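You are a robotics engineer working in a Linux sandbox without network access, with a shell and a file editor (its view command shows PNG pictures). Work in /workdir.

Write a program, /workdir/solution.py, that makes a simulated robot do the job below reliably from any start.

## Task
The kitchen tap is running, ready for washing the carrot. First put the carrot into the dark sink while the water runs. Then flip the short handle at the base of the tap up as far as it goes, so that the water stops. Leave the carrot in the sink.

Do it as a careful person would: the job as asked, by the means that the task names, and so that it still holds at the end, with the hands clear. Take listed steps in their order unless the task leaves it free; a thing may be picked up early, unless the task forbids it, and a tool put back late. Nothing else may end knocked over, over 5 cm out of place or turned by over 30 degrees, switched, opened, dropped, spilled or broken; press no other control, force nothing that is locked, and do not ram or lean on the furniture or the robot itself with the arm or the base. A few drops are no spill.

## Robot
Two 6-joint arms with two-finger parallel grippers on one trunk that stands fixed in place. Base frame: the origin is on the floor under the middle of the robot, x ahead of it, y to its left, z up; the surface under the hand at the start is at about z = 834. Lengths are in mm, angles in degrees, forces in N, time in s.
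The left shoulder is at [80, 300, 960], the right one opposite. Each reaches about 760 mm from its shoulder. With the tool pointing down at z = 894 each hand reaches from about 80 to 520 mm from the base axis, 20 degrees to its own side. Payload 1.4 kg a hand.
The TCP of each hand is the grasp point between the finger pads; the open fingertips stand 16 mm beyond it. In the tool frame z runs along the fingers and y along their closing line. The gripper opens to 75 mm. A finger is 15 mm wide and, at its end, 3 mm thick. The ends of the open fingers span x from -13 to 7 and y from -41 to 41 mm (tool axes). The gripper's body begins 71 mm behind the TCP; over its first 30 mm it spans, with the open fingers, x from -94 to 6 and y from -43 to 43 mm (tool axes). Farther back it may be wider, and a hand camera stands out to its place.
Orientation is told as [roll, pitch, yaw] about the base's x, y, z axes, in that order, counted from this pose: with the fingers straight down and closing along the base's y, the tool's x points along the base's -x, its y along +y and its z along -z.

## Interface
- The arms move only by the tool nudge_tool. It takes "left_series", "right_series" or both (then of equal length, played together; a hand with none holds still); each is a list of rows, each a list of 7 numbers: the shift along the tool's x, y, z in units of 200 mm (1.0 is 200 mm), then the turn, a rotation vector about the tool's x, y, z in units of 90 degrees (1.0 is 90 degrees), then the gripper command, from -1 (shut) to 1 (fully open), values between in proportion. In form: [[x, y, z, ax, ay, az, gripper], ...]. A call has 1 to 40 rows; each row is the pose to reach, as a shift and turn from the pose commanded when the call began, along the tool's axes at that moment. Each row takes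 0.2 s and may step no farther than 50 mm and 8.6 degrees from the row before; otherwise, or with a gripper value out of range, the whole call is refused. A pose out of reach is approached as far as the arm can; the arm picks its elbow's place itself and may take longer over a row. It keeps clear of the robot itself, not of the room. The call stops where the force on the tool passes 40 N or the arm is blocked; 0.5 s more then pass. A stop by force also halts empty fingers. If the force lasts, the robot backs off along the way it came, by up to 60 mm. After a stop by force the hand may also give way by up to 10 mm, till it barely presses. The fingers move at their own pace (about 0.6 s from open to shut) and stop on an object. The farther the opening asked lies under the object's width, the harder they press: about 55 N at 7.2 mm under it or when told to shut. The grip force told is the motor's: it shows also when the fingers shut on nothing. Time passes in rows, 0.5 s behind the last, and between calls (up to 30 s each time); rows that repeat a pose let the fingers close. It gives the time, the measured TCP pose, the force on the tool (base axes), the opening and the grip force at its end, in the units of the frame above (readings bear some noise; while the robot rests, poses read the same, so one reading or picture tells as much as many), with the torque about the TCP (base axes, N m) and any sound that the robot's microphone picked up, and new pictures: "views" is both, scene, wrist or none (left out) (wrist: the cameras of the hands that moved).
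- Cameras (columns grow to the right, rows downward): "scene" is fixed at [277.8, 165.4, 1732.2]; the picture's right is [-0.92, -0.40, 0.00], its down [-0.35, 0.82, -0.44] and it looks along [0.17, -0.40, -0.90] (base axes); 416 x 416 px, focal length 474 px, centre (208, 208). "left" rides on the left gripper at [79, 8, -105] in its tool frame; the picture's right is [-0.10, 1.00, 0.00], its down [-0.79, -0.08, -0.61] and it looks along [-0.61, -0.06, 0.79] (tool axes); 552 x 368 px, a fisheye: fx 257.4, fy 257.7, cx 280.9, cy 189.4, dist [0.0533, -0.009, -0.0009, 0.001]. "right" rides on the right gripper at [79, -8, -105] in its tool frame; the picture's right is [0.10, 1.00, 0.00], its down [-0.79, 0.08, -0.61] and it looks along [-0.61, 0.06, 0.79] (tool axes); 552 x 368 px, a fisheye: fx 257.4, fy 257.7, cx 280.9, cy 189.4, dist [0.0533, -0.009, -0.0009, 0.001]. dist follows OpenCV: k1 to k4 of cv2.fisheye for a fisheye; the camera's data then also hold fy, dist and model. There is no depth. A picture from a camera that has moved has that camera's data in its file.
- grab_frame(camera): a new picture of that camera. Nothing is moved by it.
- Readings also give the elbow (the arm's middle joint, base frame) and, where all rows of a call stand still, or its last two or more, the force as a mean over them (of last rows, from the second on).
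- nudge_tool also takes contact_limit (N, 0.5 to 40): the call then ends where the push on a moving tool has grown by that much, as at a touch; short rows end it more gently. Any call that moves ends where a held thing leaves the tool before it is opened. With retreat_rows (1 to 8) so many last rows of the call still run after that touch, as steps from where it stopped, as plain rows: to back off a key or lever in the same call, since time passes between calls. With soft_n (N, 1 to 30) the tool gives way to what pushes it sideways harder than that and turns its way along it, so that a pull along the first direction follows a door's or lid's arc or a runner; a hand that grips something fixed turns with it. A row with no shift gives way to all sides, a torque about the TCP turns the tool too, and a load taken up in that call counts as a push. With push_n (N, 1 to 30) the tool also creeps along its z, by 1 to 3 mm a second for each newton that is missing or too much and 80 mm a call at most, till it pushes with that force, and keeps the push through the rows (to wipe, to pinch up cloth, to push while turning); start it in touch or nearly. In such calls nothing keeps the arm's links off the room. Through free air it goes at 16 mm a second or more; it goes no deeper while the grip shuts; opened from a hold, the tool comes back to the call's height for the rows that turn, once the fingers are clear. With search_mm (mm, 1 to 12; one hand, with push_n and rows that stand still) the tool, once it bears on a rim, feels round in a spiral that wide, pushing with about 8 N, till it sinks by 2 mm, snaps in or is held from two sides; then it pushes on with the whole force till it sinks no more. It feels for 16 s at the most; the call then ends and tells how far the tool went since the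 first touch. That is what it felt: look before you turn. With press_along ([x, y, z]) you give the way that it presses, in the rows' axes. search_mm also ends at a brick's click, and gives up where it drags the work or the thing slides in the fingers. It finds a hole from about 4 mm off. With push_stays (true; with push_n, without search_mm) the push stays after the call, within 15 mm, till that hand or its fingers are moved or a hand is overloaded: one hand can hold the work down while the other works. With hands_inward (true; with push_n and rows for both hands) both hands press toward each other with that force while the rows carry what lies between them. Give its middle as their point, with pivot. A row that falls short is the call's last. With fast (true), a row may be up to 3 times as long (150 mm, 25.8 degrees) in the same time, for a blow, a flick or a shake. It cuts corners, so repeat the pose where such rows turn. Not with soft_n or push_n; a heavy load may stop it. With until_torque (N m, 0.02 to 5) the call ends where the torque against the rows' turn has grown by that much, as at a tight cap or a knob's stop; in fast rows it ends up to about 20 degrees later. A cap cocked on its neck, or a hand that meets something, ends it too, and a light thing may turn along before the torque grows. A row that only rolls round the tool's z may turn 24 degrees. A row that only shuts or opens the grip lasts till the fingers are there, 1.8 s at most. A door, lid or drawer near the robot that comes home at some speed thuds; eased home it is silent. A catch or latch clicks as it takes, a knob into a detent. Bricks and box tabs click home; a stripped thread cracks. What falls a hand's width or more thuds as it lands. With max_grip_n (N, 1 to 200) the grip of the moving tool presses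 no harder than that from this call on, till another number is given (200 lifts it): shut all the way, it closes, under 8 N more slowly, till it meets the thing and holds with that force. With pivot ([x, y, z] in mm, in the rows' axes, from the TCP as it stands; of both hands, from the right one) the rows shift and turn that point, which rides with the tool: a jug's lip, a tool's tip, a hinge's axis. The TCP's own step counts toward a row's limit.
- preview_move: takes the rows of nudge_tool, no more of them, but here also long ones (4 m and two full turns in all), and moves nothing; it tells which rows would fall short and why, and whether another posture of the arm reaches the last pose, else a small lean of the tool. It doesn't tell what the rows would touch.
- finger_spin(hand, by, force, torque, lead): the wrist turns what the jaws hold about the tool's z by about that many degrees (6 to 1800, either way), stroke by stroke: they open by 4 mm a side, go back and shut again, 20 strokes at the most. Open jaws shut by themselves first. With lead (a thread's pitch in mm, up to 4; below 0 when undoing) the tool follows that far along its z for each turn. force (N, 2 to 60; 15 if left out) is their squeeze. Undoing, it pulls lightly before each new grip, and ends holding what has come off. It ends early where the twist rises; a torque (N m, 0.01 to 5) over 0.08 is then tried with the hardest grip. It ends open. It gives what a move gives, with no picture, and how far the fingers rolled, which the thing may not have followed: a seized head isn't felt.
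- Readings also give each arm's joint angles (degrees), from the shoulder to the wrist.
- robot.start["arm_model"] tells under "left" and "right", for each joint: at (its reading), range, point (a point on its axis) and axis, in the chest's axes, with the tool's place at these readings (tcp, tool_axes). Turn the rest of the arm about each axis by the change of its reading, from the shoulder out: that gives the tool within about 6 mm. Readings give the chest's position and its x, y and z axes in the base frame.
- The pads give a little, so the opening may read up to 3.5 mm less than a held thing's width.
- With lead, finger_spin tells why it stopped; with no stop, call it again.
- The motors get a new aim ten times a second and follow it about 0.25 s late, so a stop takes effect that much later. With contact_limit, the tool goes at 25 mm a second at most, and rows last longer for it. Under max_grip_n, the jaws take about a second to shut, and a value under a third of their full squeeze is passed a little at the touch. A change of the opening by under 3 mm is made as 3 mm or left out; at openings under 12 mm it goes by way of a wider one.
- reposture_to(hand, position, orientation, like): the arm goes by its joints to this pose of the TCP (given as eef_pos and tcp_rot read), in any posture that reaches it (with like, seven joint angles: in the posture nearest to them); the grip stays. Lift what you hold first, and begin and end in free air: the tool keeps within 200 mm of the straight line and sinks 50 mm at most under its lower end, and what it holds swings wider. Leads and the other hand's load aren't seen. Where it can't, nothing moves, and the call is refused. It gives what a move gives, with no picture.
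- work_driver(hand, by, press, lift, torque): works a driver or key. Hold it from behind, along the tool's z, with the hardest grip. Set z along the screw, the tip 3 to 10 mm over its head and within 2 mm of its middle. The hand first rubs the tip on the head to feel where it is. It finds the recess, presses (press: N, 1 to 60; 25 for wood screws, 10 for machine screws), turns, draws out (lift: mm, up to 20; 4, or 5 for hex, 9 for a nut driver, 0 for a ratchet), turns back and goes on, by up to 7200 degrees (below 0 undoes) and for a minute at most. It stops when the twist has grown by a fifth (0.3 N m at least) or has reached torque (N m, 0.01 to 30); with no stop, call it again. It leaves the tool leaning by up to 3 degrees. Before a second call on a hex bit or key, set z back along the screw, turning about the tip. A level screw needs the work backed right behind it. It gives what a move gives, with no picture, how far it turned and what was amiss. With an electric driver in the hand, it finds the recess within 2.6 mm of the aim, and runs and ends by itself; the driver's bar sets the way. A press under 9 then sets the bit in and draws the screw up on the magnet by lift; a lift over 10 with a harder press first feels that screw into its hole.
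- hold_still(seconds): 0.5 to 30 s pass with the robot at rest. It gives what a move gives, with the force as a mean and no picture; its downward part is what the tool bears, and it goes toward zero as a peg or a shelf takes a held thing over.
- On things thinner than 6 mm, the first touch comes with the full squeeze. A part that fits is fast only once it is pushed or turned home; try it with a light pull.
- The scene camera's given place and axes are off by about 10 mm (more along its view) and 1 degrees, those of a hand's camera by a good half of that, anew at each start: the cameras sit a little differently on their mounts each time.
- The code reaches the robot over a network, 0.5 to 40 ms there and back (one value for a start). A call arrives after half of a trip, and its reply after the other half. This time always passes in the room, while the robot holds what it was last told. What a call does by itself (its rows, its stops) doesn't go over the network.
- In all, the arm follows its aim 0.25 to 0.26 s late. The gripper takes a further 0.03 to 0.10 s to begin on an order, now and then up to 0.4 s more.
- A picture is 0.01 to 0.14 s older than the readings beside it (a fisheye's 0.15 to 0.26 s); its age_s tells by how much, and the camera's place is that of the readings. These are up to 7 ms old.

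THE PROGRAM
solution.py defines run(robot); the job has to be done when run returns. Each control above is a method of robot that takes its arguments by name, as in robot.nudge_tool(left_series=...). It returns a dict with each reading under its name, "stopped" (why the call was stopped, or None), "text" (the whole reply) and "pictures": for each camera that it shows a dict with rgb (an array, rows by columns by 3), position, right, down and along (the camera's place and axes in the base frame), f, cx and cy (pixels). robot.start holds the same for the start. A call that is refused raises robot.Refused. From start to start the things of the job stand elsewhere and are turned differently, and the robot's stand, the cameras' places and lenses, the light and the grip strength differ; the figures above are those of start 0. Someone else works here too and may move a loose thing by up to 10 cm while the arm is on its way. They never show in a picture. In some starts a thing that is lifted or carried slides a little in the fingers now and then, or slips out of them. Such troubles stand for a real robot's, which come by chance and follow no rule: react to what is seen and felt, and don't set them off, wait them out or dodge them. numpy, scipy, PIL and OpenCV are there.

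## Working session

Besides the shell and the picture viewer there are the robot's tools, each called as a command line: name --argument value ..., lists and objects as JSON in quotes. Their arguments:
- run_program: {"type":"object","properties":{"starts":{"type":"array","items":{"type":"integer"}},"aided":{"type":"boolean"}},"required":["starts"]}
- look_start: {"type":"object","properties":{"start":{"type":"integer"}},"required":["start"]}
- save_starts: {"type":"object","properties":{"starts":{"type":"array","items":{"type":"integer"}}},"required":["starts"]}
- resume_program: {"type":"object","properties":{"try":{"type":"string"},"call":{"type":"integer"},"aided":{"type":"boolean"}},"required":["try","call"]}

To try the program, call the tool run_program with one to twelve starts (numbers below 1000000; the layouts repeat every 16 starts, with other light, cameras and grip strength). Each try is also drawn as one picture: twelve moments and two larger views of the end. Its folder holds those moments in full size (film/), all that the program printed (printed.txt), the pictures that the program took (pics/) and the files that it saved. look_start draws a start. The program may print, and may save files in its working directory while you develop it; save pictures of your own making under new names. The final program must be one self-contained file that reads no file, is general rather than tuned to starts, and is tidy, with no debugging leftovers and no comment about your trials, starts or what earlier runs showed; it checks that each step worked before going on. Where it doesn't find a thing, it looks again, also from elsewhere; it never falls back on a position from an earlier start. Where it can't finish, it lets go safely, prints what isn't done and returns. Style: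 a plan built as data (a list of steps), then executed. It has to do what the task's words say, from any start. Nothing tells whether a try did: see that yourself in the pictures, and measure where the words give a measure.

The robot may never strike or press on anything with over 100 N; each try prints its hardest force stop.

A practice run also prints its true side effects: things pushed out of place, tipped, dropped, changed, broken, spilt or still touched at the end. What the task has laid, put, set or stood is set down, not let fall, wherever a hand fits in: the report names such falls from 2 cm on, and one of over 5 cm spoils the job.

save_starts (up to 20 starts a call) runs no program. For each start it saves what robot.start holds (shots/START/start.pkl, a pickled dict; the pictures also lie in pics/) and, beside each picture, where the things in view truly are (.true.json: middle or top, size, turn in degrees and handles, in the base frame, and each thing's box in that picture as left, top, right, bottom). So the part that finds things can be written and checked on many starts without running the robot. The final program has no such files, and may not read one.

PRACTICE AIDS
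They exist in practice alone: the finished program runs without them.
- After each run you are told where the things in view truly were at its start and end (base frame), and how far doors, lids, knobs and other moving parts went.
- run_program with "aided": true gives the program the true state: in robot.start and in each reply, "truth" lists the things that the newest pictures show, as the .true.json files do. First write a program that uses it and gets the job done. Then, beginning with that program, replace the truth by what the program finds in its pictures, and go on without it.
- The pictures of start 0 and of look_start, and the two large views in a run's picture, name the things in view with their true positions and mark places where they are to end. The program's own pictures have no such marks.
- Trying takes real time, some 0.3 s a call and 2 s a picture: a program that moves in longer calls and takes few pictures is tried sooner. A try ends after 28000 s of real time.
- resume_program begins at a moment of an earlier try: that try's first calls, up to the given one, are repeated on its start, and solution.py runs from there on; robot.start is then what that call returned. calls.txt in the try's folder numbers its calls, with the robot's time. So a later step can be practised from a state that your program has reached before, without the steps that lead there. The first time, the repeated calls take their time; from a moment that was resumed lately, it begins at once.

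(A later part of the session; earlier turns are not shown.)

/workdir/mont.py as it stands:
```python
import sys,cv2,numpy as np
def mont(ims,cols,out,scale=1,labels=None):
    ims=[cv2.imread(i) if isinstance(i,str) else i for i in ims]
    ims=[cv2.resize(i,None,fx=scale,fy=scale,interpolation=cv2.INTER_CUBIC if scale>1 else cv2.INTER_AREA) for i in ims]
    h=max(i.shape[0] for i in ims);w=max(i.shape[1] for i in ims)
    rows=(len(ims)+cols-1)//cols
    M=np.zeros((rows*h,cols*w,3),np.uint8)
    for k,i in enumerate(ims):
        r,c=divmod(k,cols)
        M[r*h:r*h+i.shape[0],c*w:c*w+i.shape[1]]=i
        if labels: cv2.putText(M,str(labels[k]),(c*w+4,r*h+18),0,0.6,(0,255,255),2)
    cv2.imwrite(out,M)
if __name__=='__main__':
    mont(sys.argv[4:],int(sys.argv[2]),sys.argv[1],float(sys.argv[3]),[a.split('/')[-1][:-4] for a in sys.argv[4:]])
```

```bash
cd /workdir && cat src/30_find.py src/40_arm.py lib.py base.py t1.py
```

```text
# ---------------------------------------------------------------- finding things

def rough_sink(view):
    """The kitchen frame at which a top view of the counter best shows the sink's dark frame."""
    cell, (front, back, right, left) = 6.0, SINK_FRAME
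    x, y = np.meshgrid(np.arange(-150, 1300, cell), np.arange(-900, 900, cell), indexing='ij')
    ground = np.stack([x, y, np.full_like(x, COUNTER_Z)], -1)
    pixels = view.project(carry(inverse(view.pose), ground.reshape(-1, 3))).reshape(x.shape + (2,))
    shade = sample(view.shade(1.5), pixels)
    lightness = np.tanh(2 * (shade - np.median(view.shade(1.5)))) * view.shows(pixels)
    u, v = np.meshgrid(*[np.arange(-66, 67) * cell] * 2, indexing='ij')
    options = []
    for yaw in np.arange(-40.0, 41.0, 2.5):
        local = np.stack([u, v, 0 * u], -1) @ turn(yaw * Z)
        outside = np.maximum.reduce([front - local[..., 0], local[..., 0] - back,
                                     right - local[..., 1], local[..., 1] - left])
        pattern = np.sign(outside) * (np.abs(outside) < 40) - 0.15 * (outside <= -40)
        score = cv2.filter2D(lightness.astype(np.float32), -1, pattern.astype(np.float32),
                             borderType=cv2.BORDER_CONSTANT)
        at = np.unravel_index(score.argmax(), score.shape)
        options.append((score[at], yaw, x[at], y[at]))
    _, yaw, x, y = max(options)
    return pose(turn(yaw * Z), [x, y, 0.0])


def find_kitchen(view):
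    """The kitchen frame in the base frame from a scene picture, or None."""
    rough = rough_sink(view)

    def kitchen(change):
        return rough @ pose(turn(change[..., 2:3] * Z), change[..., :3] * [1, 1, 0])

    def placing(change):
        return inverse(jolt(change[..., 3:], view.pose[:3, 3]) @ view.pose) @ kitchen(change)

    outline = np.concatenate([sink_outline(), counter_outline()])
    fit = fit_outline(view, outline, placing, [25, 25, 3, 8, 8, 10, 0.55, 0.55, 0.55])
    sides = fit.matched[:144].reshape(4, -1).sum(1)
    return kitchen(fit.change) if np.sort(sides)[1] >= 6 and sides.sum() >= 55 else None


def orange_pixels(view):
    rgb = cv2.GaussianBlur(view.rgb.astype(np.float32), (0, 0), 0.7) + 4
    neutral = rgb[(view.grey > 50) & (view.rgb.max(2) < 250)]
    red, green, blue = np.moveaxis(rgb / np.median(neutral / neutral[:, 1:2], 0), -1, 0)
    return (red > 1.36 * green) & (green > 1.06 * blue) & (red - blue > 24) & (view.clear > 0)


def carrot_mismatch(view, camera, orange, around):
    """A cost for carrots (centres, axes): 0 if they cover just the orange pixels near a blob."""
    rows, columns = np.nonzero(around & (view.clear > 0))
    pick = np.random.default_rng(0).permutation(len(rows))[:1500]
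    rows, columns = rows[pick], columns[pick]
    rays = view.rays(np.stack([columns, rows], -1).astype(float)) @ camera[:3, :3].T
    is_orange = orange[rows, columns].astype(float)

    def mismatch(centres, axes):
        to_eye = camera[:3, 3] - centres
        slant, depth = axes @ rays.T, to_eye @ rays.T
        ahead = np.sum(to_eye * axes, -1, keepdims=True)
        along = np.clip((ahead - depth * slant) / (1.001 - slant ** 2), *CARROT_ALONG[[0, -1]])
        square = (np.sum(to_eye ** 2, -1, keepdims=True) - 2 * along * ahead + along ** 2
                  - (depth - along * slant) ** 2)
        inside = np.interp(along, CARROT_ALONG, CARROT_RADIUS) - np.sqrt(np.maximum(square, 0))
        covered = np.clip(0.5 + inside / 2, 0, 1)
        hit = covered @ is_orange
        return 1 - hit / (is_orange.sum() + 0.5 * (covered.sum(-1) - hit) + 1e-6)

    return mismatch


def widened(blob, margin):
    return cv2.distanceTransform((~blob).astype(np.uint8), cv2.DIST_L2, 3) < margin


def lying_axis(yaw):
    slope = np.radians(CARROT_SLOPE)
    return heading(yaw) * np.cos(slope) + Z * np.sin(slope)


def over_basin(point, margin=0.0):
    return bool(np.all(np.abs(point[:2]) < BASIN_HALF + margin))


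Carrot = namedtuple('Carrot', 'centre yaw mismatch share')


def find_carrot(view, camera):
    """The carrot on the counter or in the basin, or None. camera: its pose in the kitchen.

    share tells how much of the carrot's length the picture shows.
    """
    orange, eye, found = orange_pixels(view), camera[:3, 3], []
    count, labels, stats, middles = cv2.connectedComponentsWithStats(orange.astype(np.uint8))
    for label in sorted(range(1, count), key=lambda k: -stats[k, cv2.CC_STAT_AREA])[:6]:
        ray = camera[:3, :3] @ view.rays(middles[label])
        if ray[2] > -0.1:
            continue
        for surface in (COUNTER_Z, BASIN_FLOOR):
            distance = (surface + CARROT_HEIGHT - eye[2]) / ray[2]
            spot = eye + distance * ray
            if surface == BASIN_FLOOR:
                possible = over_basin(spot, 15)
            else:
                possible = (not over_basin(spot, -40) and COUNTER_FRONT - 40 < spot[0] < BACK_WALL
                            and FRIDGE_SIDE - 15 < spot[1] < 400)
            pixel_size = distance / view.focal[0]
            if not possible or distance < 0 or stats[label, cv2.CC_STAT_AREA] * pixel_size ** 2 < 250:
                continue
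            mismatch = carrot_mismatch(view, camera, orange, widened(labels == label, 60 / pixel_size))

            def centres(guess):
                return spot + guess[..., :3] * [1, 1, 0] + guess[..., 3:] * heading(guess[..., 2])

            best, cost = minimise(lambda g: mismatch(centres(g), lying_axis(g[:, 2])),
                                  scattered(900, [0, 0, 0, 20], [8, 8, 180, 65]), [8, 8, 20, 25],
                                  keep=16, children=12)
            axis = centres(best) + np.linspace(-100, 50, 16)[:, None] * lying_axis(best[2])
            share = np.mean(sample(orange.astype(np.uint8), view.project(carry(inverse(camera), axis)),
                                   order=0, mode='constant'))
            if cost < 0.35 and share > 0.25:
                found.append(Carrot(centres(best), (best[2] + 180) % 360 - 180, cost, share))
    return min(found, key=lambda carrot: carrot.mismatch - 0.3 * carrot.share, default=None)


def find_held_carrot(view, mount, expected):
    """The carrot's frame (x toward its thick end) in the tool frame, or None if it is not held."""
    orange = orange_pixels(view)
    line = np.linspace(-100, 50, 40)[:, None] * X
    pixels = view.project(carry(inverse(mount) @ expected, line))
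    around = np.zeros(orange.shape, np.uint8)
    cv2.polylines(around, [np.round(pixels).astype(np.int32)], False, 1, 160)
    if np.sum(orange & (around > 0)) < 500:
        return None
    mismatch = carrot_mismatch(view, mount, orange, around > 0)
    spread = np.array([30.0, 3.0, 8.0, 30.0, 5.0])

    def placed(change):
        motion = np.concatenate([change[..., :3], 0 * change[..., :1], change[..., 3:]], -1)
        return jolt(motion, np.zeros(3)) @ expected

    def cost(change):
        frames = placed(change)
        return mismatch(frames[:, :3, 3], frames[:, :3, 0]) + 0.01 * np.sum((change / spread) ** 2, 1)

    best, miss = minimise(cost, scattered(600, 0, spread), spread, keep=16, children=12)
    return placed(best) if miss < 0.35 else None


def stream_brightness(view, camera):
    """How much lighter than its surroundings the line under the nozzle is, or None if unseen."""
    heights = np.linspace(690, NOZZLE_Z - 25, 40)
    line = STREAM + heights[:, None] * Z
    across = unit(np.cross(Z, STREAM - camera[:3, 3]))
    sweep = line[:, None] + np.arange(-24, 24.1, 1.5)[:, None] * across
    pixels = view.project(carry(inverse(camera), sweep.reshape(-1, 3))).reshape(len(line), -1, 2)
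    seen = view.shows(pixels).all(1)
    if seen.sum() < 12:
        return None
    shade = sample(view.shade(0.8), pixels[seen])
    ridge = shade[:, 6:-6] - np.maximum(shade[:, :-12], shade[:, 12:])
    return float(np.median(ridge.max(1)))


# ---------------------------------------------------------------- the arm

UPPER_ARM, FOREARM, FOREARM_CRANK, WRIST = 264.0, 245.0, 60.0, 73.9
SHOULDER_OUT = 20.0
WRIST_TO_TCP = np.array([44.0, 0.0, 166.3])
# Joints: swing, shoulder, elbow, wrist pitch, wrist side, roll.
JOINT_LOW = np.array([-140.0, -80.0, 28.0, -84.0, -80.0, -113.0])
JOINT_HIGH = np.array([140.0, 110.0, 160.0, 84.0, 80.0, 113.0])

Posture = namedtuple('Posture', 'tool elbow crank pitch_joint wrist forward axes')


def posture(base, joints):
    """Where the parts of an arm are at these joint angles (one set or a batch)."""
    swing, shoulder, elbow, pitch, side, roll = np.moveaxis(joints, -1, 0)
    out = heading(swing)

    def raised(angle):
        angle = np.radians(angle)[..., None]
        return out * np.sin(angle) + Z * np.cos(angle)

    elbow_at = base + SHOULDER_OUT * out + UPPER_ARM * raised(shoulder)
    crank_at = elbow_at + FOREARM_CRANK * raised(shoulder + elbow - 90)
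    pitch_at = crank_at + FOREARM * raised(shoulder + elbow)
    down, forward = raised(shoulder + elbow + pitch), raised(shoulder + elbow + pitch - 90)
    wrist_at, across = pitch_at + WRIST * down, np.cross(Z, out)
    side, roll = np.radians(side)[..., None], np.radians(roll)[..., None]
    z = down * np.cos(side) - across * np.sin(side)
    y = across * np.cos(side) + down * np.sin(side)
    axes = np.stack([y * np.sin(roll) - forward * np.cos(roll),
                     y * np.cos(roll) + forward * np.sin(roll), z], -1)
    joint_axes = np.stack([Z + 0 * z, across, across, across, -forward, z], -2)
    return Posture(pose(axes, wrist_at + axes @ WRIST_TO_TCP),
                   elbow_at, crank_at, pitch_at, wrist_at, forward, joint_axes)


def joints_for(base, tool):
    """The joint angles for a tool pose; out of reach, the elbow comes out too straight."""
    axes = tool[..., :3, :3]
    wrist = tool[..., :3, 3] - axes @ WRIST_TO_TCP - base
    swing = np.degrees(np.arctan2(wrist[..., 1], wrist[..., 0]))
    out = heading(swing)
    radial, across = (np.einsum('...i,...ij->...j', v, axes) for v in (out, np.cross(Z, out)))
    lean = np.arctan2(-radial[..., 2], -axes[..., 2, 2]) + np.pi
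    side = -np.arcsin(np.clip(across[..., 2], -1, 1))
    roll = np.arctan2(across[..., 0], across[..., 1])
    ahead = np.hypot(wrist[..., 0], wrist[..., 1]) - SHOULDER_OUT - WRIST * np.sin(lean)
    up = wrist[..., 2] - WRIST * np.cos(lean)
    forearm, crank = np.hypot(FOREARM, FOREARM_CRANK), np.arctan2(FOREARM_CRANK, FOREARM)
    bend = np.arccos(np.clip(
        (ahead ** 2 + up ** 2 - UPPER_ARM ** 2 - forearm ** 2) / (2 * UPPER_ARM * forearm), -1, 1))
    shoulder = np.arctan2(ahead, up) - np.arctan2(
        forearm * np.sin(bend), UPPER_ARM + forearm * np.cos(bend))
    angles = np.stack([shoulder, bend + crank, lean - shoulder - bend - crank, side, roll], -1)
    return np.concatenate([swing[..., None], np.degrees(angles)], -1)


import glob as _g
exec(''.join(open(f).read() for f in sorted(_g.glob('/workdir/src/*.py'))))
import pickle,json,time
from mont import mont
from vis import load,starts
def read_pose(r,h): return pose(Rotation.from_euler('xyz',r[h+'_tcp_rot'],degrees=True).as_matrix()@POINTING_DOWN,r[h+'_eef_pos'])
def overlay(view,to_cam,outline,fit=None,im=None,gamma=.7):
    if im is None: im=(255*(view.rgb[:,:,::-1]/255.)**gamma).astype(np.uint8).copy(); im[view.clear==0,0]//=2
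    px,n=draw_outline(view,to_cam,outline)
    for i,u in enumerate(px):
        if not np.all(np.isfinite(u)) or abs(u).max()>2000: continue
        c=(255,255,0) if fit is None else (0,255,0) if fit.matched[i] else (0,0,255) if fit.seen[i] else (255,0,0)
        cv2.circle(im,(int(round(u[0])),int(round(u[1]))),1,c,-1)
    return im
import numpy as np, cv2, pickle, time
from scipy.spatial.transform import Rotation as Rot
R0=np.diag([-1.,1,-1])
def rot_of(rpy): return Rot.from_euler('xyz',rpy,degrees=True).as_matrix()@R0
def rpy_of(R): return Rot.from_matrix(R@R0).as_euler('xyz',degrees=True)
def tool(az,tilt,roll=0):
    return Rot.from_euler('z',az,degrees=True).as_matrix()@Rot.from_euler('y',-tilt,degrees=True).as_matrix()@Rot.from_euler('z',roll,degrees=True).as_matrix()@R0
class Rig:
    def __init__(s,robot):
        s.robot=robot; s.r=dict(robot.start); s.grip={'left':1.,'right':1.}; s.log=[]
    def upd(s,r):
        s.r.update(r); return r
    def pose(s,h): return np.array(s.r[h+'_eef_pos'],float),rot_of(s.r[h+'_tcp_rot'])
    def rows(s,h,way,step=35,ang=7):
        p0,Q0=s.pose(h); rows=[]; p,Q=p0,Q0
        for p1,Q1 in way:
            p1=np.array(p1,float); rv=Rot.from_matrix(Q.T@Q1).as_rotvec()
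            n=int(max(1,np.ceil(np.linalg.norm(p1-p)/step),np.ceil(np.degrees(np.linalg.norm(rv))/ang)))
            for k in range(1,n+1):
                pk=p+(p1-p)*k/n; Qk=Q@Rot.from_rotvec(rv*k/n).as_matrix()
                rows.append([*(Q0.T@(pk-p0)/200),*(Rot.from_matrix(Q0.T@Qk).as_rotvec(degrees=True)/90),s.grip[h]])
            p,Q=p1,Q1
        return [[float(v) for v in r] for r in rows]
    def go(s,h,p,Q,step=35,**kw):
        r=s.upd(s.robot.nudge_tool(**{h+'_series':s.rows(h,[(p,Q)],step)},**kw))
        pm,Qm=s.pose(h)
        print(h,'go',np.round(p),'err',np.round(pm-p,1),np.round(Rot.from_matrix(Qm@Q.T).as_rotvec(degrees=True),1),'F',r[h+'_force'],'q',r[h+'_joint angles'],r['stopped'])
        return r
    def setgrip(s,h,g,**kw):
        s.grip[h]=g
        return s.upd(s.robot.nudge_tool(**{h+'_series':[[0,0,0,0,0,0,g]]},**kw))
    def snap(s,cam,tag=''):
        r=s.robot.grab_frame(camera=cam)
        s.log.append(dict(tag=tag,cam=cam,pic=r['pictures'][cam],read={k:v for k,v in s.r.items() if k not in('pictures','text')}))
        pickle.dump(s.log,open('log.pkl','wb'))
        return r['pictures'][cam]
from lib import *
np.set_printoptions(suppress=True,linewidth=200)
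E=[]
for s in starts():
    st,t=load(s); v=View(st['pictures']['scene']); t0=time.time(); K=find_kitchen(v); t1=time.time()
    if K is None: print(s,'FAIL',rough_sink(v)[:2,3],t['sink']['top']); continue
    e=np.r_[K[:2,3]-t['sink']['top'][:2],turn_vector(K[:3,:3])[2]]; E.append(e)
    out=[]
    Kt=pose(np.eye(3),[*t['sink']['top'][:2],0]); ct=np.array(t['carrot']['centre'])-Kt[:3,3]+27*heading(t['carrot']['yaw'])
    for cam,KK in (('scene',K),('right',Kt)):
        w=View(st['pictures'][cam])
        if cam!='scene': hide_hand(w,inverse(read_pose(st,cam))@w.pose,75)
        c=find_carrot(w,inverse(KK)@w.pose)
        out.append(None if c is None else f'{(c.centre-ct).round()[:2]} {(c.yaw-t["carrot"]["yaw"]+180)%360-180:.0f} m{c.mismatch:.2f} s{c.share:.2f}')
    print(s,e.round(1),round(t1-t0,1),out,stream_brightness(v,inverse(K)@v.pose).__round__(2))
print(np.std(E,0),np.abs(E).max(0))
```

```bash
cd /workdir && cat mont.py vis.py solution.py | tail -80; ls runs runs/006_start0 tmp | head -100; cat shots/0/pics/*scene.true.json | head -80
```

```text
            t2=th*th; th=d/(1+t2*(k[0]+t2*(k[1]+t2*(k[2]+t2*k[3]))))
        c=np.stack([np.sin(th)*x/d,np.sin(th)*y/d,np.cos(th)],-1)
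    else:
        c=np.stack([x,y,np.ones_like(x)],-1); c/=np.linalg.norm(c,axis=-1,keepdims=True)
    return c@np.array([pic['right'],pic['down'],pic['along']])
def load(s):
    st=pickle.load(open(f'shots/{s}/start.pkl','rb'))
    t={o['name']:o for o in json.load(open(f'shots/{s}/pics/000_scene.true.json'))['things']}
    return st,t
def starts(): return sorted(int(os.path.basename(d)) for d in glob.glob('shots/*'))
import numpy as np, cv2, pickle, time
from scipy.spatial.transform import Rotation as Rot
R0=np.diag([-1.,1,-1])
def rot_of(rpy): return Rot.from_euler('xyz',rpy,degrees=True).as_matrix()@R0
def rpy_of(R): return Rot.from_matrix(R@R0).as_euler('xyz',degrees=True)
def tool(az,tilt,roll=0):
    return Rot.from_euler('z',az,degrees=True).as_matrix()@Rot.from_euler('y',-tilt,degrees=True).as_matrix()@Rot.from_euler('z',roll,degrees=True).as_matrix()@R0
class Rig:
    def __init__(s,robot):
        s.robot=robot; s.r=dict(robot.start); s.grip={'left':1.,'right':1.}; s.log=[]
    def upd(s,r):
        s.r.update(r); return r
    def pose(s,h): return np.array(s.r[h+'_eef_pos'],float),rot_of(s.r[h+'_tcp_rot'])
    def rows(s,h,way,step=35,ang=7):
        p0,Q0=s.pose(h); rows=[]; p,Q=p0,Q0
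        for p1,Q1 in way:
            p1=np.array(p1,float); rv=Rot.from_matrix(Q.T@Q1).as_rotvec()
            n=int(max(1,np.ceil(np.linalg.norm(p1-p)/step),np.ceil(np.degrees(np.linalg.norm(rv))/ang)))
            for k in range(1,n+1):
                pk=p+(p1-p)*k/n; Qk=Q@Rot.from_rotvec(rv*k/n).as_matrix()
                rows.append([*(Q0.T@(pk-p0)/200),*(Rot.from_matrix(Q0.T@Qk).as_rotvec(degrees=True)/90),s.grip[h]])
            p,Q=p1,Q1
        return [[float(v) for v in r] for r in rows]
    def go(s,h,p,Q,step=35,**kw):
        r=s.upd(s.robot.nudge_tool(**{h+'_series':s.rows(h,[(p,Q)],step)},**kw))
        pm,Qm=s.pose(h)
        print(h,'go',np.round(p),'err',np.round(pm-p,1),np.round(Rot.from_matrix(Qm@Q.T).as_rotvec(degrees=True),1),'F',r[h+'_force'],'q',r[h+'_joint angles'],r['stopped'])
        return r
    def setgrip(s,h,g,**kw):
        s.grip[h]=g
        return s.upd(s.robot.nudge_tool(**{h+'_series':[[0,0,0,0,0,0,g]]},**kw))
    def snap(s,cam,tag=''):
        r=s.robot.grab_frame(camera=cam)
        s.log.append(dict(tag=tag,cam=cam,pic=r['pictures'][cam],read={k:v for k,v in s.r.items() if k not in('pictures','text')}))
        pickle.dump(s.log,open('log.pkl','wb'))
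        return r['pictures'][cam]
def run(robot):
    g=Rig(robot)
    t={o['name']:o for o in robot.start['truth']}
    S=np.array(t['sink']['top']); S[2]=0; pickle.dump(t,open('truth.pkl','wb'))
    H=np.array(t['kitchen tap lever']['handles'][0])
    def look(h,p,Q,tag=''):
        g.go(h,p,Q); g.upd(robot.hold_still(seconds=.5)); g.snap(h,tag)
    p,Q=g.pose('right'); g.go('right',p+[-20,0,50],Q)
    g.go('right',S+[-235,-200,930],tool(0,0))
    look('right',S+[-235,-200,885],tool(0,0),'cal')
    look('right',S+[-190,-280,1000],tool(0,15))
    look('right',S+[-80,-310,940],tool(0,10))
    look('right',S+[-80,-310,930],tool(0,0,50))
    look('right',S+[-80,-310,930],tool(0,0,-70))
    look('right',S+[-200,-220,940],tool(0,0,-30))
    look('right',S+[-70,-60,900],tool(30,15,-100))
    look('right',S+[-70,-60,900],tool(30,15,-30))
    look('right',S+[-70,-60,900],tool(30,15,50))
    g.go('right',S+[-200,-220,940],tool(0,0,0))
    g.go('right',S+[-230,-310,950],tool(0,0))
    p,Q=g.pose('left'); g.go('left',p+[-20,-20,40],Q)
    g.go('left',S+[-235,150,930],tool(0,0))
    look('left',S+[-235,150,885],tool(0,0),'cal')
    look('left',S+[-130,130,1000],tool(-30,20))
    look('left',S+[-50,80,980],tool(-30,45))
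    d=np.array([.72,-.69,0])
    look('left',H-d*120+[0,0,50],tool(-40,60))
    look('left',H-d*100+[0,0,20],tool(-40,80,45))
    look('left',H-d*70+[0,0,5],tool(-44,85,85))
    look('left',H-d*40+[0,0,5],tool(-44,85,85))
    look('left',H-d*70+[0,0,40],tool(-44,85,55))
    look('left',H-d*100+[0,0,40],tool(-44,75,-20))
    look('left',H-d*70+[0,0,5],tool(-44,85,-80))
    look('left',H-d*40+[0,0,5],tool(-44,85,-80))
runs:
002_start6
005_start6
006_start0
006_start13
006_start9

runs/006_start0:
calls.txt
film
film.png
log.pkl
pics
printed.txt
solution.py
truth.pkl

tmp:
a.png
b.png
rights.png
scenefit.pkl
scenes.png
{"time_s": 0.0, "things": [{"name": "carrot", "centre": [456.0, -312.0, 850.0], "size": [167.0, 33.0, 32.0], "yaw": 162.0, "tilt": 4, "foot_top_z": [833.0, 867.0], "box": [198, 159, 260, 207]}, {"name": "sink", "top": [524.0, -32.0, 661.0], "size": [434.0, 277.0], "yaw": -90.0}, {"name": "kitchen tap lever", "centre": [672.0, -82.0, 883.0], "handles": [[641.0, -112.0, 886.0]], "moves": "turns", "axis": [0.72, -0.69, 0.0], "pivot": [697.0, -58.0, 881.0], "now": 35.0, "shut_open": [0.0, 35.0], "box": [59, 209, 111, 239]}, {"name": "laundry soap bottle", "centre": [465.0, 308.0, 916.0], "size": [72.0, 52.0, 165.0], "yaw": -80.0, "tilt": 0, "foot_top_z": [834.0, 999.0]}, {"name": "air freshener pot", "centre": [485.0, 420.0, 990.0], "size": [64.0, 64.0, 60.0], "yaw": -90.0, "tilt": 0, "foot_top_z": [960.0, 1020.0]}, {"name": "sink plug", "centre": [600.0, -200.0, 676.0], "size": [72.0, 72.0, 30.0], "yaw": -90.0, "tilt": 0, "foot_top_z": [661.0, 691.0], "box": [138, 224, 163, 246]}, {"name": "pothos plant", "centre": [590.0, 438.0, 1116.0], "size": [221.0, 220.0, 311.0], "yaw": -90.0, "tilt": 0, "foot_top_z": [960.0, 1271.0]}, {"name": "kitchen tap spout", "centre":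 [648.0, -107.0, 1072.0], "handles": [[653.0, -103.0, 1153.0]], "moves": "turns", "axis": [0.0, 0.0, 1.0], "pivot": [715.0, -38.0, 936.0], "now": 0.0, "shut_open": [0.0, -45.0], "box": [3, 129, 151, 231]}]}
```

View /workdir/start0/pics/000_scene.png

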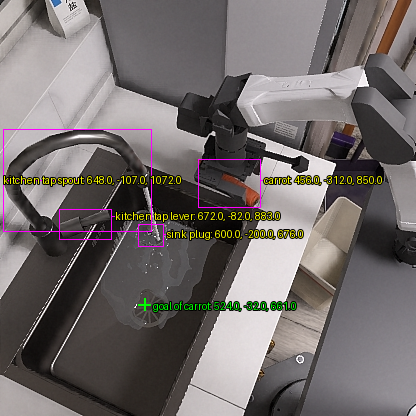

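```bash
cd /workdir && cut -c1-220 runs/006_start0/printed.txt | head -60; cat runs/006_start0/calls.txt | head -12 | cut -c1-300; cat mont.py
```

```text
right go [ 378. -298.  935.] err [-2.2  0.1 -4. ] [-0.   0.7 -0.1] F [-3.3, -0.4, -1.8] q [0.2, 20.5, 0.0, 91.5, 68.4, 89.5, -0.2] None
right go [ 289. -232.  930.] err [2.9 0.8 3.8] [ 0.6 -0.2  0.2] F [4.7, 0.6, 1.7] q [13.7, 3.3, 0.0, 111.7, 64.6, 89.5, 13.5] None
right go [ 289. -232.  885.] err [ 1.9 -0.7  2.5] [-0.2 -1.1 -0.1] F [0.4, -0.9, 1.7] q [14.0, 5.4, 0.0, 120.3, 53.3, 90.5, 14.1] None
right go [ 334. -312. 1000.] err [-2.6 -0.8 -6.5] [-0.7  1.3 -0.3] F [3.3, 1.1, -0.2] q [-2.3, -3.1, 0.0, 103.7, 65.7, 90.2, -2.1] None
right go [ 444. -342.  940.] err [0.8 1.6 5.9] [-0.2 -1.1  0.2] F [-9.2, 0.5, -2.5] q [-5.8, 25.0, 0.0, 80.9, 63.1, 89.0, -5.9] None
right go [ 444. -342.  930.] err [-0.5  0.8 -0.5] [ 0.8  0.3 -0.7] F [-5.9, 0.7, -1.6] q [-1.4, 32.3, 0.0, 74.4, 73.5, 89.2, -50.7] None
right go [ 444. -342.  930.] err [ 1.3  2.1 -5.6] [-0.1  0.9  1.5] F [7.0, -1.1, 0.7] q [-11.3, 32.4, 0.0, 75.5, 72.9, 90.3, 57.2] None
right go [ 324. -252.  940.] err [ 3.1 -0.6  2.2] [-0.1 -0.  -1.2] F [7.7, -1.1, 1.2] q [4.7, 7.9, 0.0, 104.7, 67.4, 90.1, 35.9] None
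right go [454. -92. 900.] err [-5.1  1.2  1.8] [-0.1 -0.3  0.9] F [-6.7, -3.3, -0.8] q [21.7, 25.3, 0.0, 93.8, 45.8, 87.8, 91.1] None
right go [454. -92. 900.] err [ 3.  -0.2  1.3] [ 0.4 -0.4 -0.6] F [-3.7, -2.0, -0.6] q [24.7, 35.1, 0.0, 76.2, 53.2, 88.7, 25.6] None
right go [454. -92. 900.] err [-1.  -1.5 -7.4] [-0.4  1.  -0.3] F [4.1, 2.8, 0.1] q [32.1, 33.5, 0.0, 81.1, 51.4, 90.5, -47.6] None
right go [ 324. -252.  940.] err [ 4.1 -1.2  1.7] [-0.4 -0.8  1.3] F [5.0, 1.8, 1.7] q [9.0, 9.4, 0.0, 103.0, 66.8, 90.5, 7.7] None
right go [ 294. -342.  950.] err [-3.1  0.6 -0.5] [-0.  -0.1 -0.5] F [-0.8, -0.8, -1.0] q [-8.7, 1.7, 0.0, 109.8, 68.4, 90.0, -8.2] None
left go [288. 279. 925.] err [-0.9  0.5 -2.7] [0.  0.8 0. ] F [-0.9, 1.3, -3.0] q [4.3, 1.7, 0.0, 116.2, 62.4, 89.8, 3.9] None
left go [289. 118. 930.] err [-0.8  0.7  1.8] [-0.5 -1.1 -0. ] F [-4.3, 2.8, -0.5] q [33.8, 11.8, 0.0, 102.4, 64.7, 90.3, 33.8] None
left go [289. 118. 885.] err [ 1.8 -0.7  3.4] [ 0.  -0.2  0.1] F [-3.6, 2.1, -0.2] q [33.7, 15.8, 0.0, 107.7, 56.3, 90.1, 33.7] None
left go [ 394.   98. 1000.] err [-0.3 -1.2 -2.5] [0.4 0.3 0.2] F [-6.2, 2.8, -3.8] q [31.5, 17.8, 0.0, 79.7, 62.9, 90.7, 1.5] None
left go [474.  48. 980.] err [ 2.1  1.  -2.9] [ 0.3  0.3 -0. ] F [6.1, -5.3, 1.7] q [31.4, 17.2, 0.0, 94.1, 24.0, 91.0, 0.9] None
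left go [555. -29. 936.] err [-3.7  4.1  4.6] [-0.2  0.3  0.3] F [-3.2, 3.1, 1.7] q [31.8, 33.4, 0.0, 89.1, -2.1, 83.1, -3.6] None
left go [569. -43. 906.] err [ 2.2 -6.6  5. ] [-0.1 -1.  -1. ] F [0.8, -1.4, 2.5] q [28.4, 44.6, 0.0, 100.8, -45.9, 77.8, 42.4] None
left go [591. -64. 891.] err [-2.6  0.3 -6.4] [0.5 1.  0.4] F [-3.6, 1.8, 2.1] q [26.4, 58.3, 0.0, 92.6, -54.5, 72.9, 83.5] None
left go [612. -84. 891.] err [3.6 3.8 4.8] [-0.5 -0.9  0.1] F [-8.6, 5.0, 3.9] q [26.6, 63.1, 0.0, 80.7, -49.6, 72.8, 83.5] None
left go [591. -64. 926.] err [  1.1  -1.5 -12.7] [-0.   1.4  0. ] F [5.4, -2.3, -3.7] q [27.2, 51.5, 0.0, 91.9, -47.1, 73.2, 54.1] None
left go [569. -43. 926.] err [-0.4 -1.5  1.8] [ 0.1 -0.6 -0.3] F [2.2, -1.4, -2.6] q [32.7, 37.9, 0.0, 99.5, -32.4, 78.9, -23.4] None
left go [591. -64. 891.] err [-1.2  3.1  8.1] [0.1 0.  0.5] F [-4.8, 4.1, 3.5] q [36.2, 53.2, 0.0, 99.4, -57.4, 82.8, -80.7] None
left go [612. -84. 891.] err [-0.2 -0.2  6.7] [-0.3 -0.9 -0.1] F [-6.9, 6.7, 3.5] q [36.7, 59.0, 0.0, 88.3, -53.2, 82.6, -80.9] None
1 1.0 s nudge_tool
2 2.3 s nudge_tool
3 3.3 s nudge_tool
4 4.3 s hold_still
5 4.4 s grab_frame
6 6.1 s nudge_tool
7 7.2 s hold_still
8 7.2 s grab_frame
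9 8.6 s nudge_tool
10 9.6 s hold_still
11 9.6 s grab_frame
12 11.8 s nudge_tool
import sys,cv2,numpy as np
def mont(ims,cols,out,scale=1,labels=None):
    ims=[cv2.imread(i) if isinstance(i,str) else i for i in ims]
    ims=[cv2.resize(i,None,fx=scale,fy=scale,interpolation=cv2.INTER_CUBIC if scale>1 else cv2.INTER_AREA) for i in ims]
    h=max(i.shape[0] for i in ims);w=max(i.shape[1] for i in ims)
    rows=(len(ims)+cols-1)//cols
    M=np.zeros((rows*h,cols*w,3),np.uint8)
    for k,i in enumerate(ims):
        r,c=divmod(k,cols)
        M[r*h:r*h+i.shape[0],c*w:c*w+i.shape[1]]=i
        if labels: cv2.putText(M,str(labels[k]),(c*w+4,r*h+18),0,0.6,(0,255,255),2)
    cv2.imwrite(out,M)
if __name__=='__main__':
    mont(sys.argv[4:],int(sys.argv[2]),sys.argv[1],float(sys.argv[3]),[a.split('/')[-1][:-4] for a in sys.argv[4:]])
```

```bash
cd /workdir && cat an6.py; cat an5.py | head -80
```

```text
from lib import *
np.set_printoptions(suppress=True,linewidth=200)
for run in ('006_start0','006_start9','006_start13'):
    L=pickle.load(open(f'runs/{run}/log.pkl','rb')); t=pickle.load(open(f'runs/{run}/truth.pkl','rb'))
    K=pose(np.eye(3),[*t['sink']['top'][:2],0]); mounts={}; D={'left':[],'right':[]}
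    for i,l in enumerate(L):
        h=l['cam']; v=View(l['pic']); T=read_pose(l['read'],h); mount=inverse(T)@v.pose
        base=np.array([60,300 if h=='left' else -300,960.]); q=joints_for(base,T); P=posture(base,q)
        if run=='006_start0' and i in(3,14): print(q.round(1),l['read'][h+'_joint angles'],abs(P.tool-T).max())
        if l['tag']=='cal':
            o=finger_outline(75); pl=lambda c: inverse(jolt(c,mount[:3,3])@mount)
            f=fit_outline(v,o,pl,[7,7,7,.4,.4,.4]); mounts[h]=inverse(pl(f.change)); prev=None; continue
        hide_hand(v,mounts[h],75)
        Tk=inverse(K)@T; eye=(Tk@mounts[h])[:3,3]
        o=np.concatenate([sink_outline(),counter_outline(),tap_outline(eye),lever_outline(0,eye)])
        c0=np.zeros(6) if prev is None else prev
        pl=lambda c: inverse(jolt(c+c0,Tk[:3,3])@Tk@mounts[h])
        f=fit_outline(v,o,pl,[8,8,8,2.5,2.5,2.5] if prev is None else [5,5,5,1.2,1.2,1.2]); prev=f.change+c0
        D[h].append((i,q,P,prev,f.matched.sum(),f.seen.sum()))
    for h in D:
        base=np.array([60,300 if h=='left' else -300,960.]); A=[];b=[]
        for i,q,P,c,m,n in D[h]:
            J=np.stack([np.r_[(posture(base,q+e*1e-3).tool[:3,3]-P.tool[:3,3])*1e3,P.axes[k]] for k,e in enumerate(np.eye(6))],1)
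            R=P.tool[:3,:3]
            A.append(np.c_[J,np.r_[np.eye(3),np.zeros((3,3))],np.r_[R,np.zeros((3,3))],np.r_[np.zeros((3,3)),R]]); b.append(c)
        A=np.concatenate(A);b=np.concatenate(b); w=np.tile([1/1.5]*3+[1/.3]*3,len(D[h])); pr=np.array([2]*6+[10]*3+[3]*3+[.5]*3)
        x=np.linalg.lstsq(np.r_[A*w[:,None],np.diag(1/pr)],np.r_[b*w,0*pr],rcond=None)[0]
        print(run,h,'dq',x[:6].round(1),'off',x[6:9].round(1),'tool',x[9:].round(1))
        for d,r in zip(D[h],(b-A@x).reshape(-1,6)): print('   ',d[0],d[3].round(1),'res',r.round(1),d[4],d[5])
from lib import *
R=[[] for _ in range(4)]
for run in ('006_start0','006_start9','006_start13'):
    L=pickle.load(open(f'runs/{run}/log.pkl','rb')); t=pickle.load(open(f'runs/{run}/truth.pkl','rb'))
    K=pose(np.eye(3),[*t['sink']['top'][:2],0]); mounts={}
    for i,l in enumerate(L):
        h=l['cam']; v=View(l['pic']); T=read_pose(l['read'],h); mount=inverse(T)@v.pose
        if l['tag']=='cal':
            o=finger_outline(75); pl=lambda c: inverse(jolt(c,mount[:3,3])@mount)
            f=fit_outline(v,o,pl,[7,7,7,.4,.4,.4]); mounts[h]=inverse(pl(f.change)); continue
        hide_hand(v,mounts[h],75)
        Tk=inverse(K)@T; eye=(Tk@mounts[h])[:3,3]
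        o=np.concatenate([sink_outline(),counter_outline(),tap_outline(eye),lever_outline(0,eye)])
        pl=lambda c: inverse(jolt(c,Tk[:3,3])@Tk@mounts[h])
        f=fit_outline(v,o,pl,[8,8,8,2.5,2.5,2.5])
        s=''
        for k in range(4):
            e=o[144+20*k:164+20*k]; d=e[:,2]-e[:,0]; offs=np.arange(-12,12.1,.5); sc=[]
            for a in offs:
                px,n=draw_outline(v,pl(f.change),e+a*d[:,None]); sc.append(contrast(v,v.shade(.8),px,n,1).sum())
            if max(sc)>3: s+=f' {"FBRL"[k]}:{offs[np.argmax(sc)]}({max(sc):.0f})'
        print('  ',i,f.change.round(1),f.matched.sum(),f.seen.sum(),s)
```

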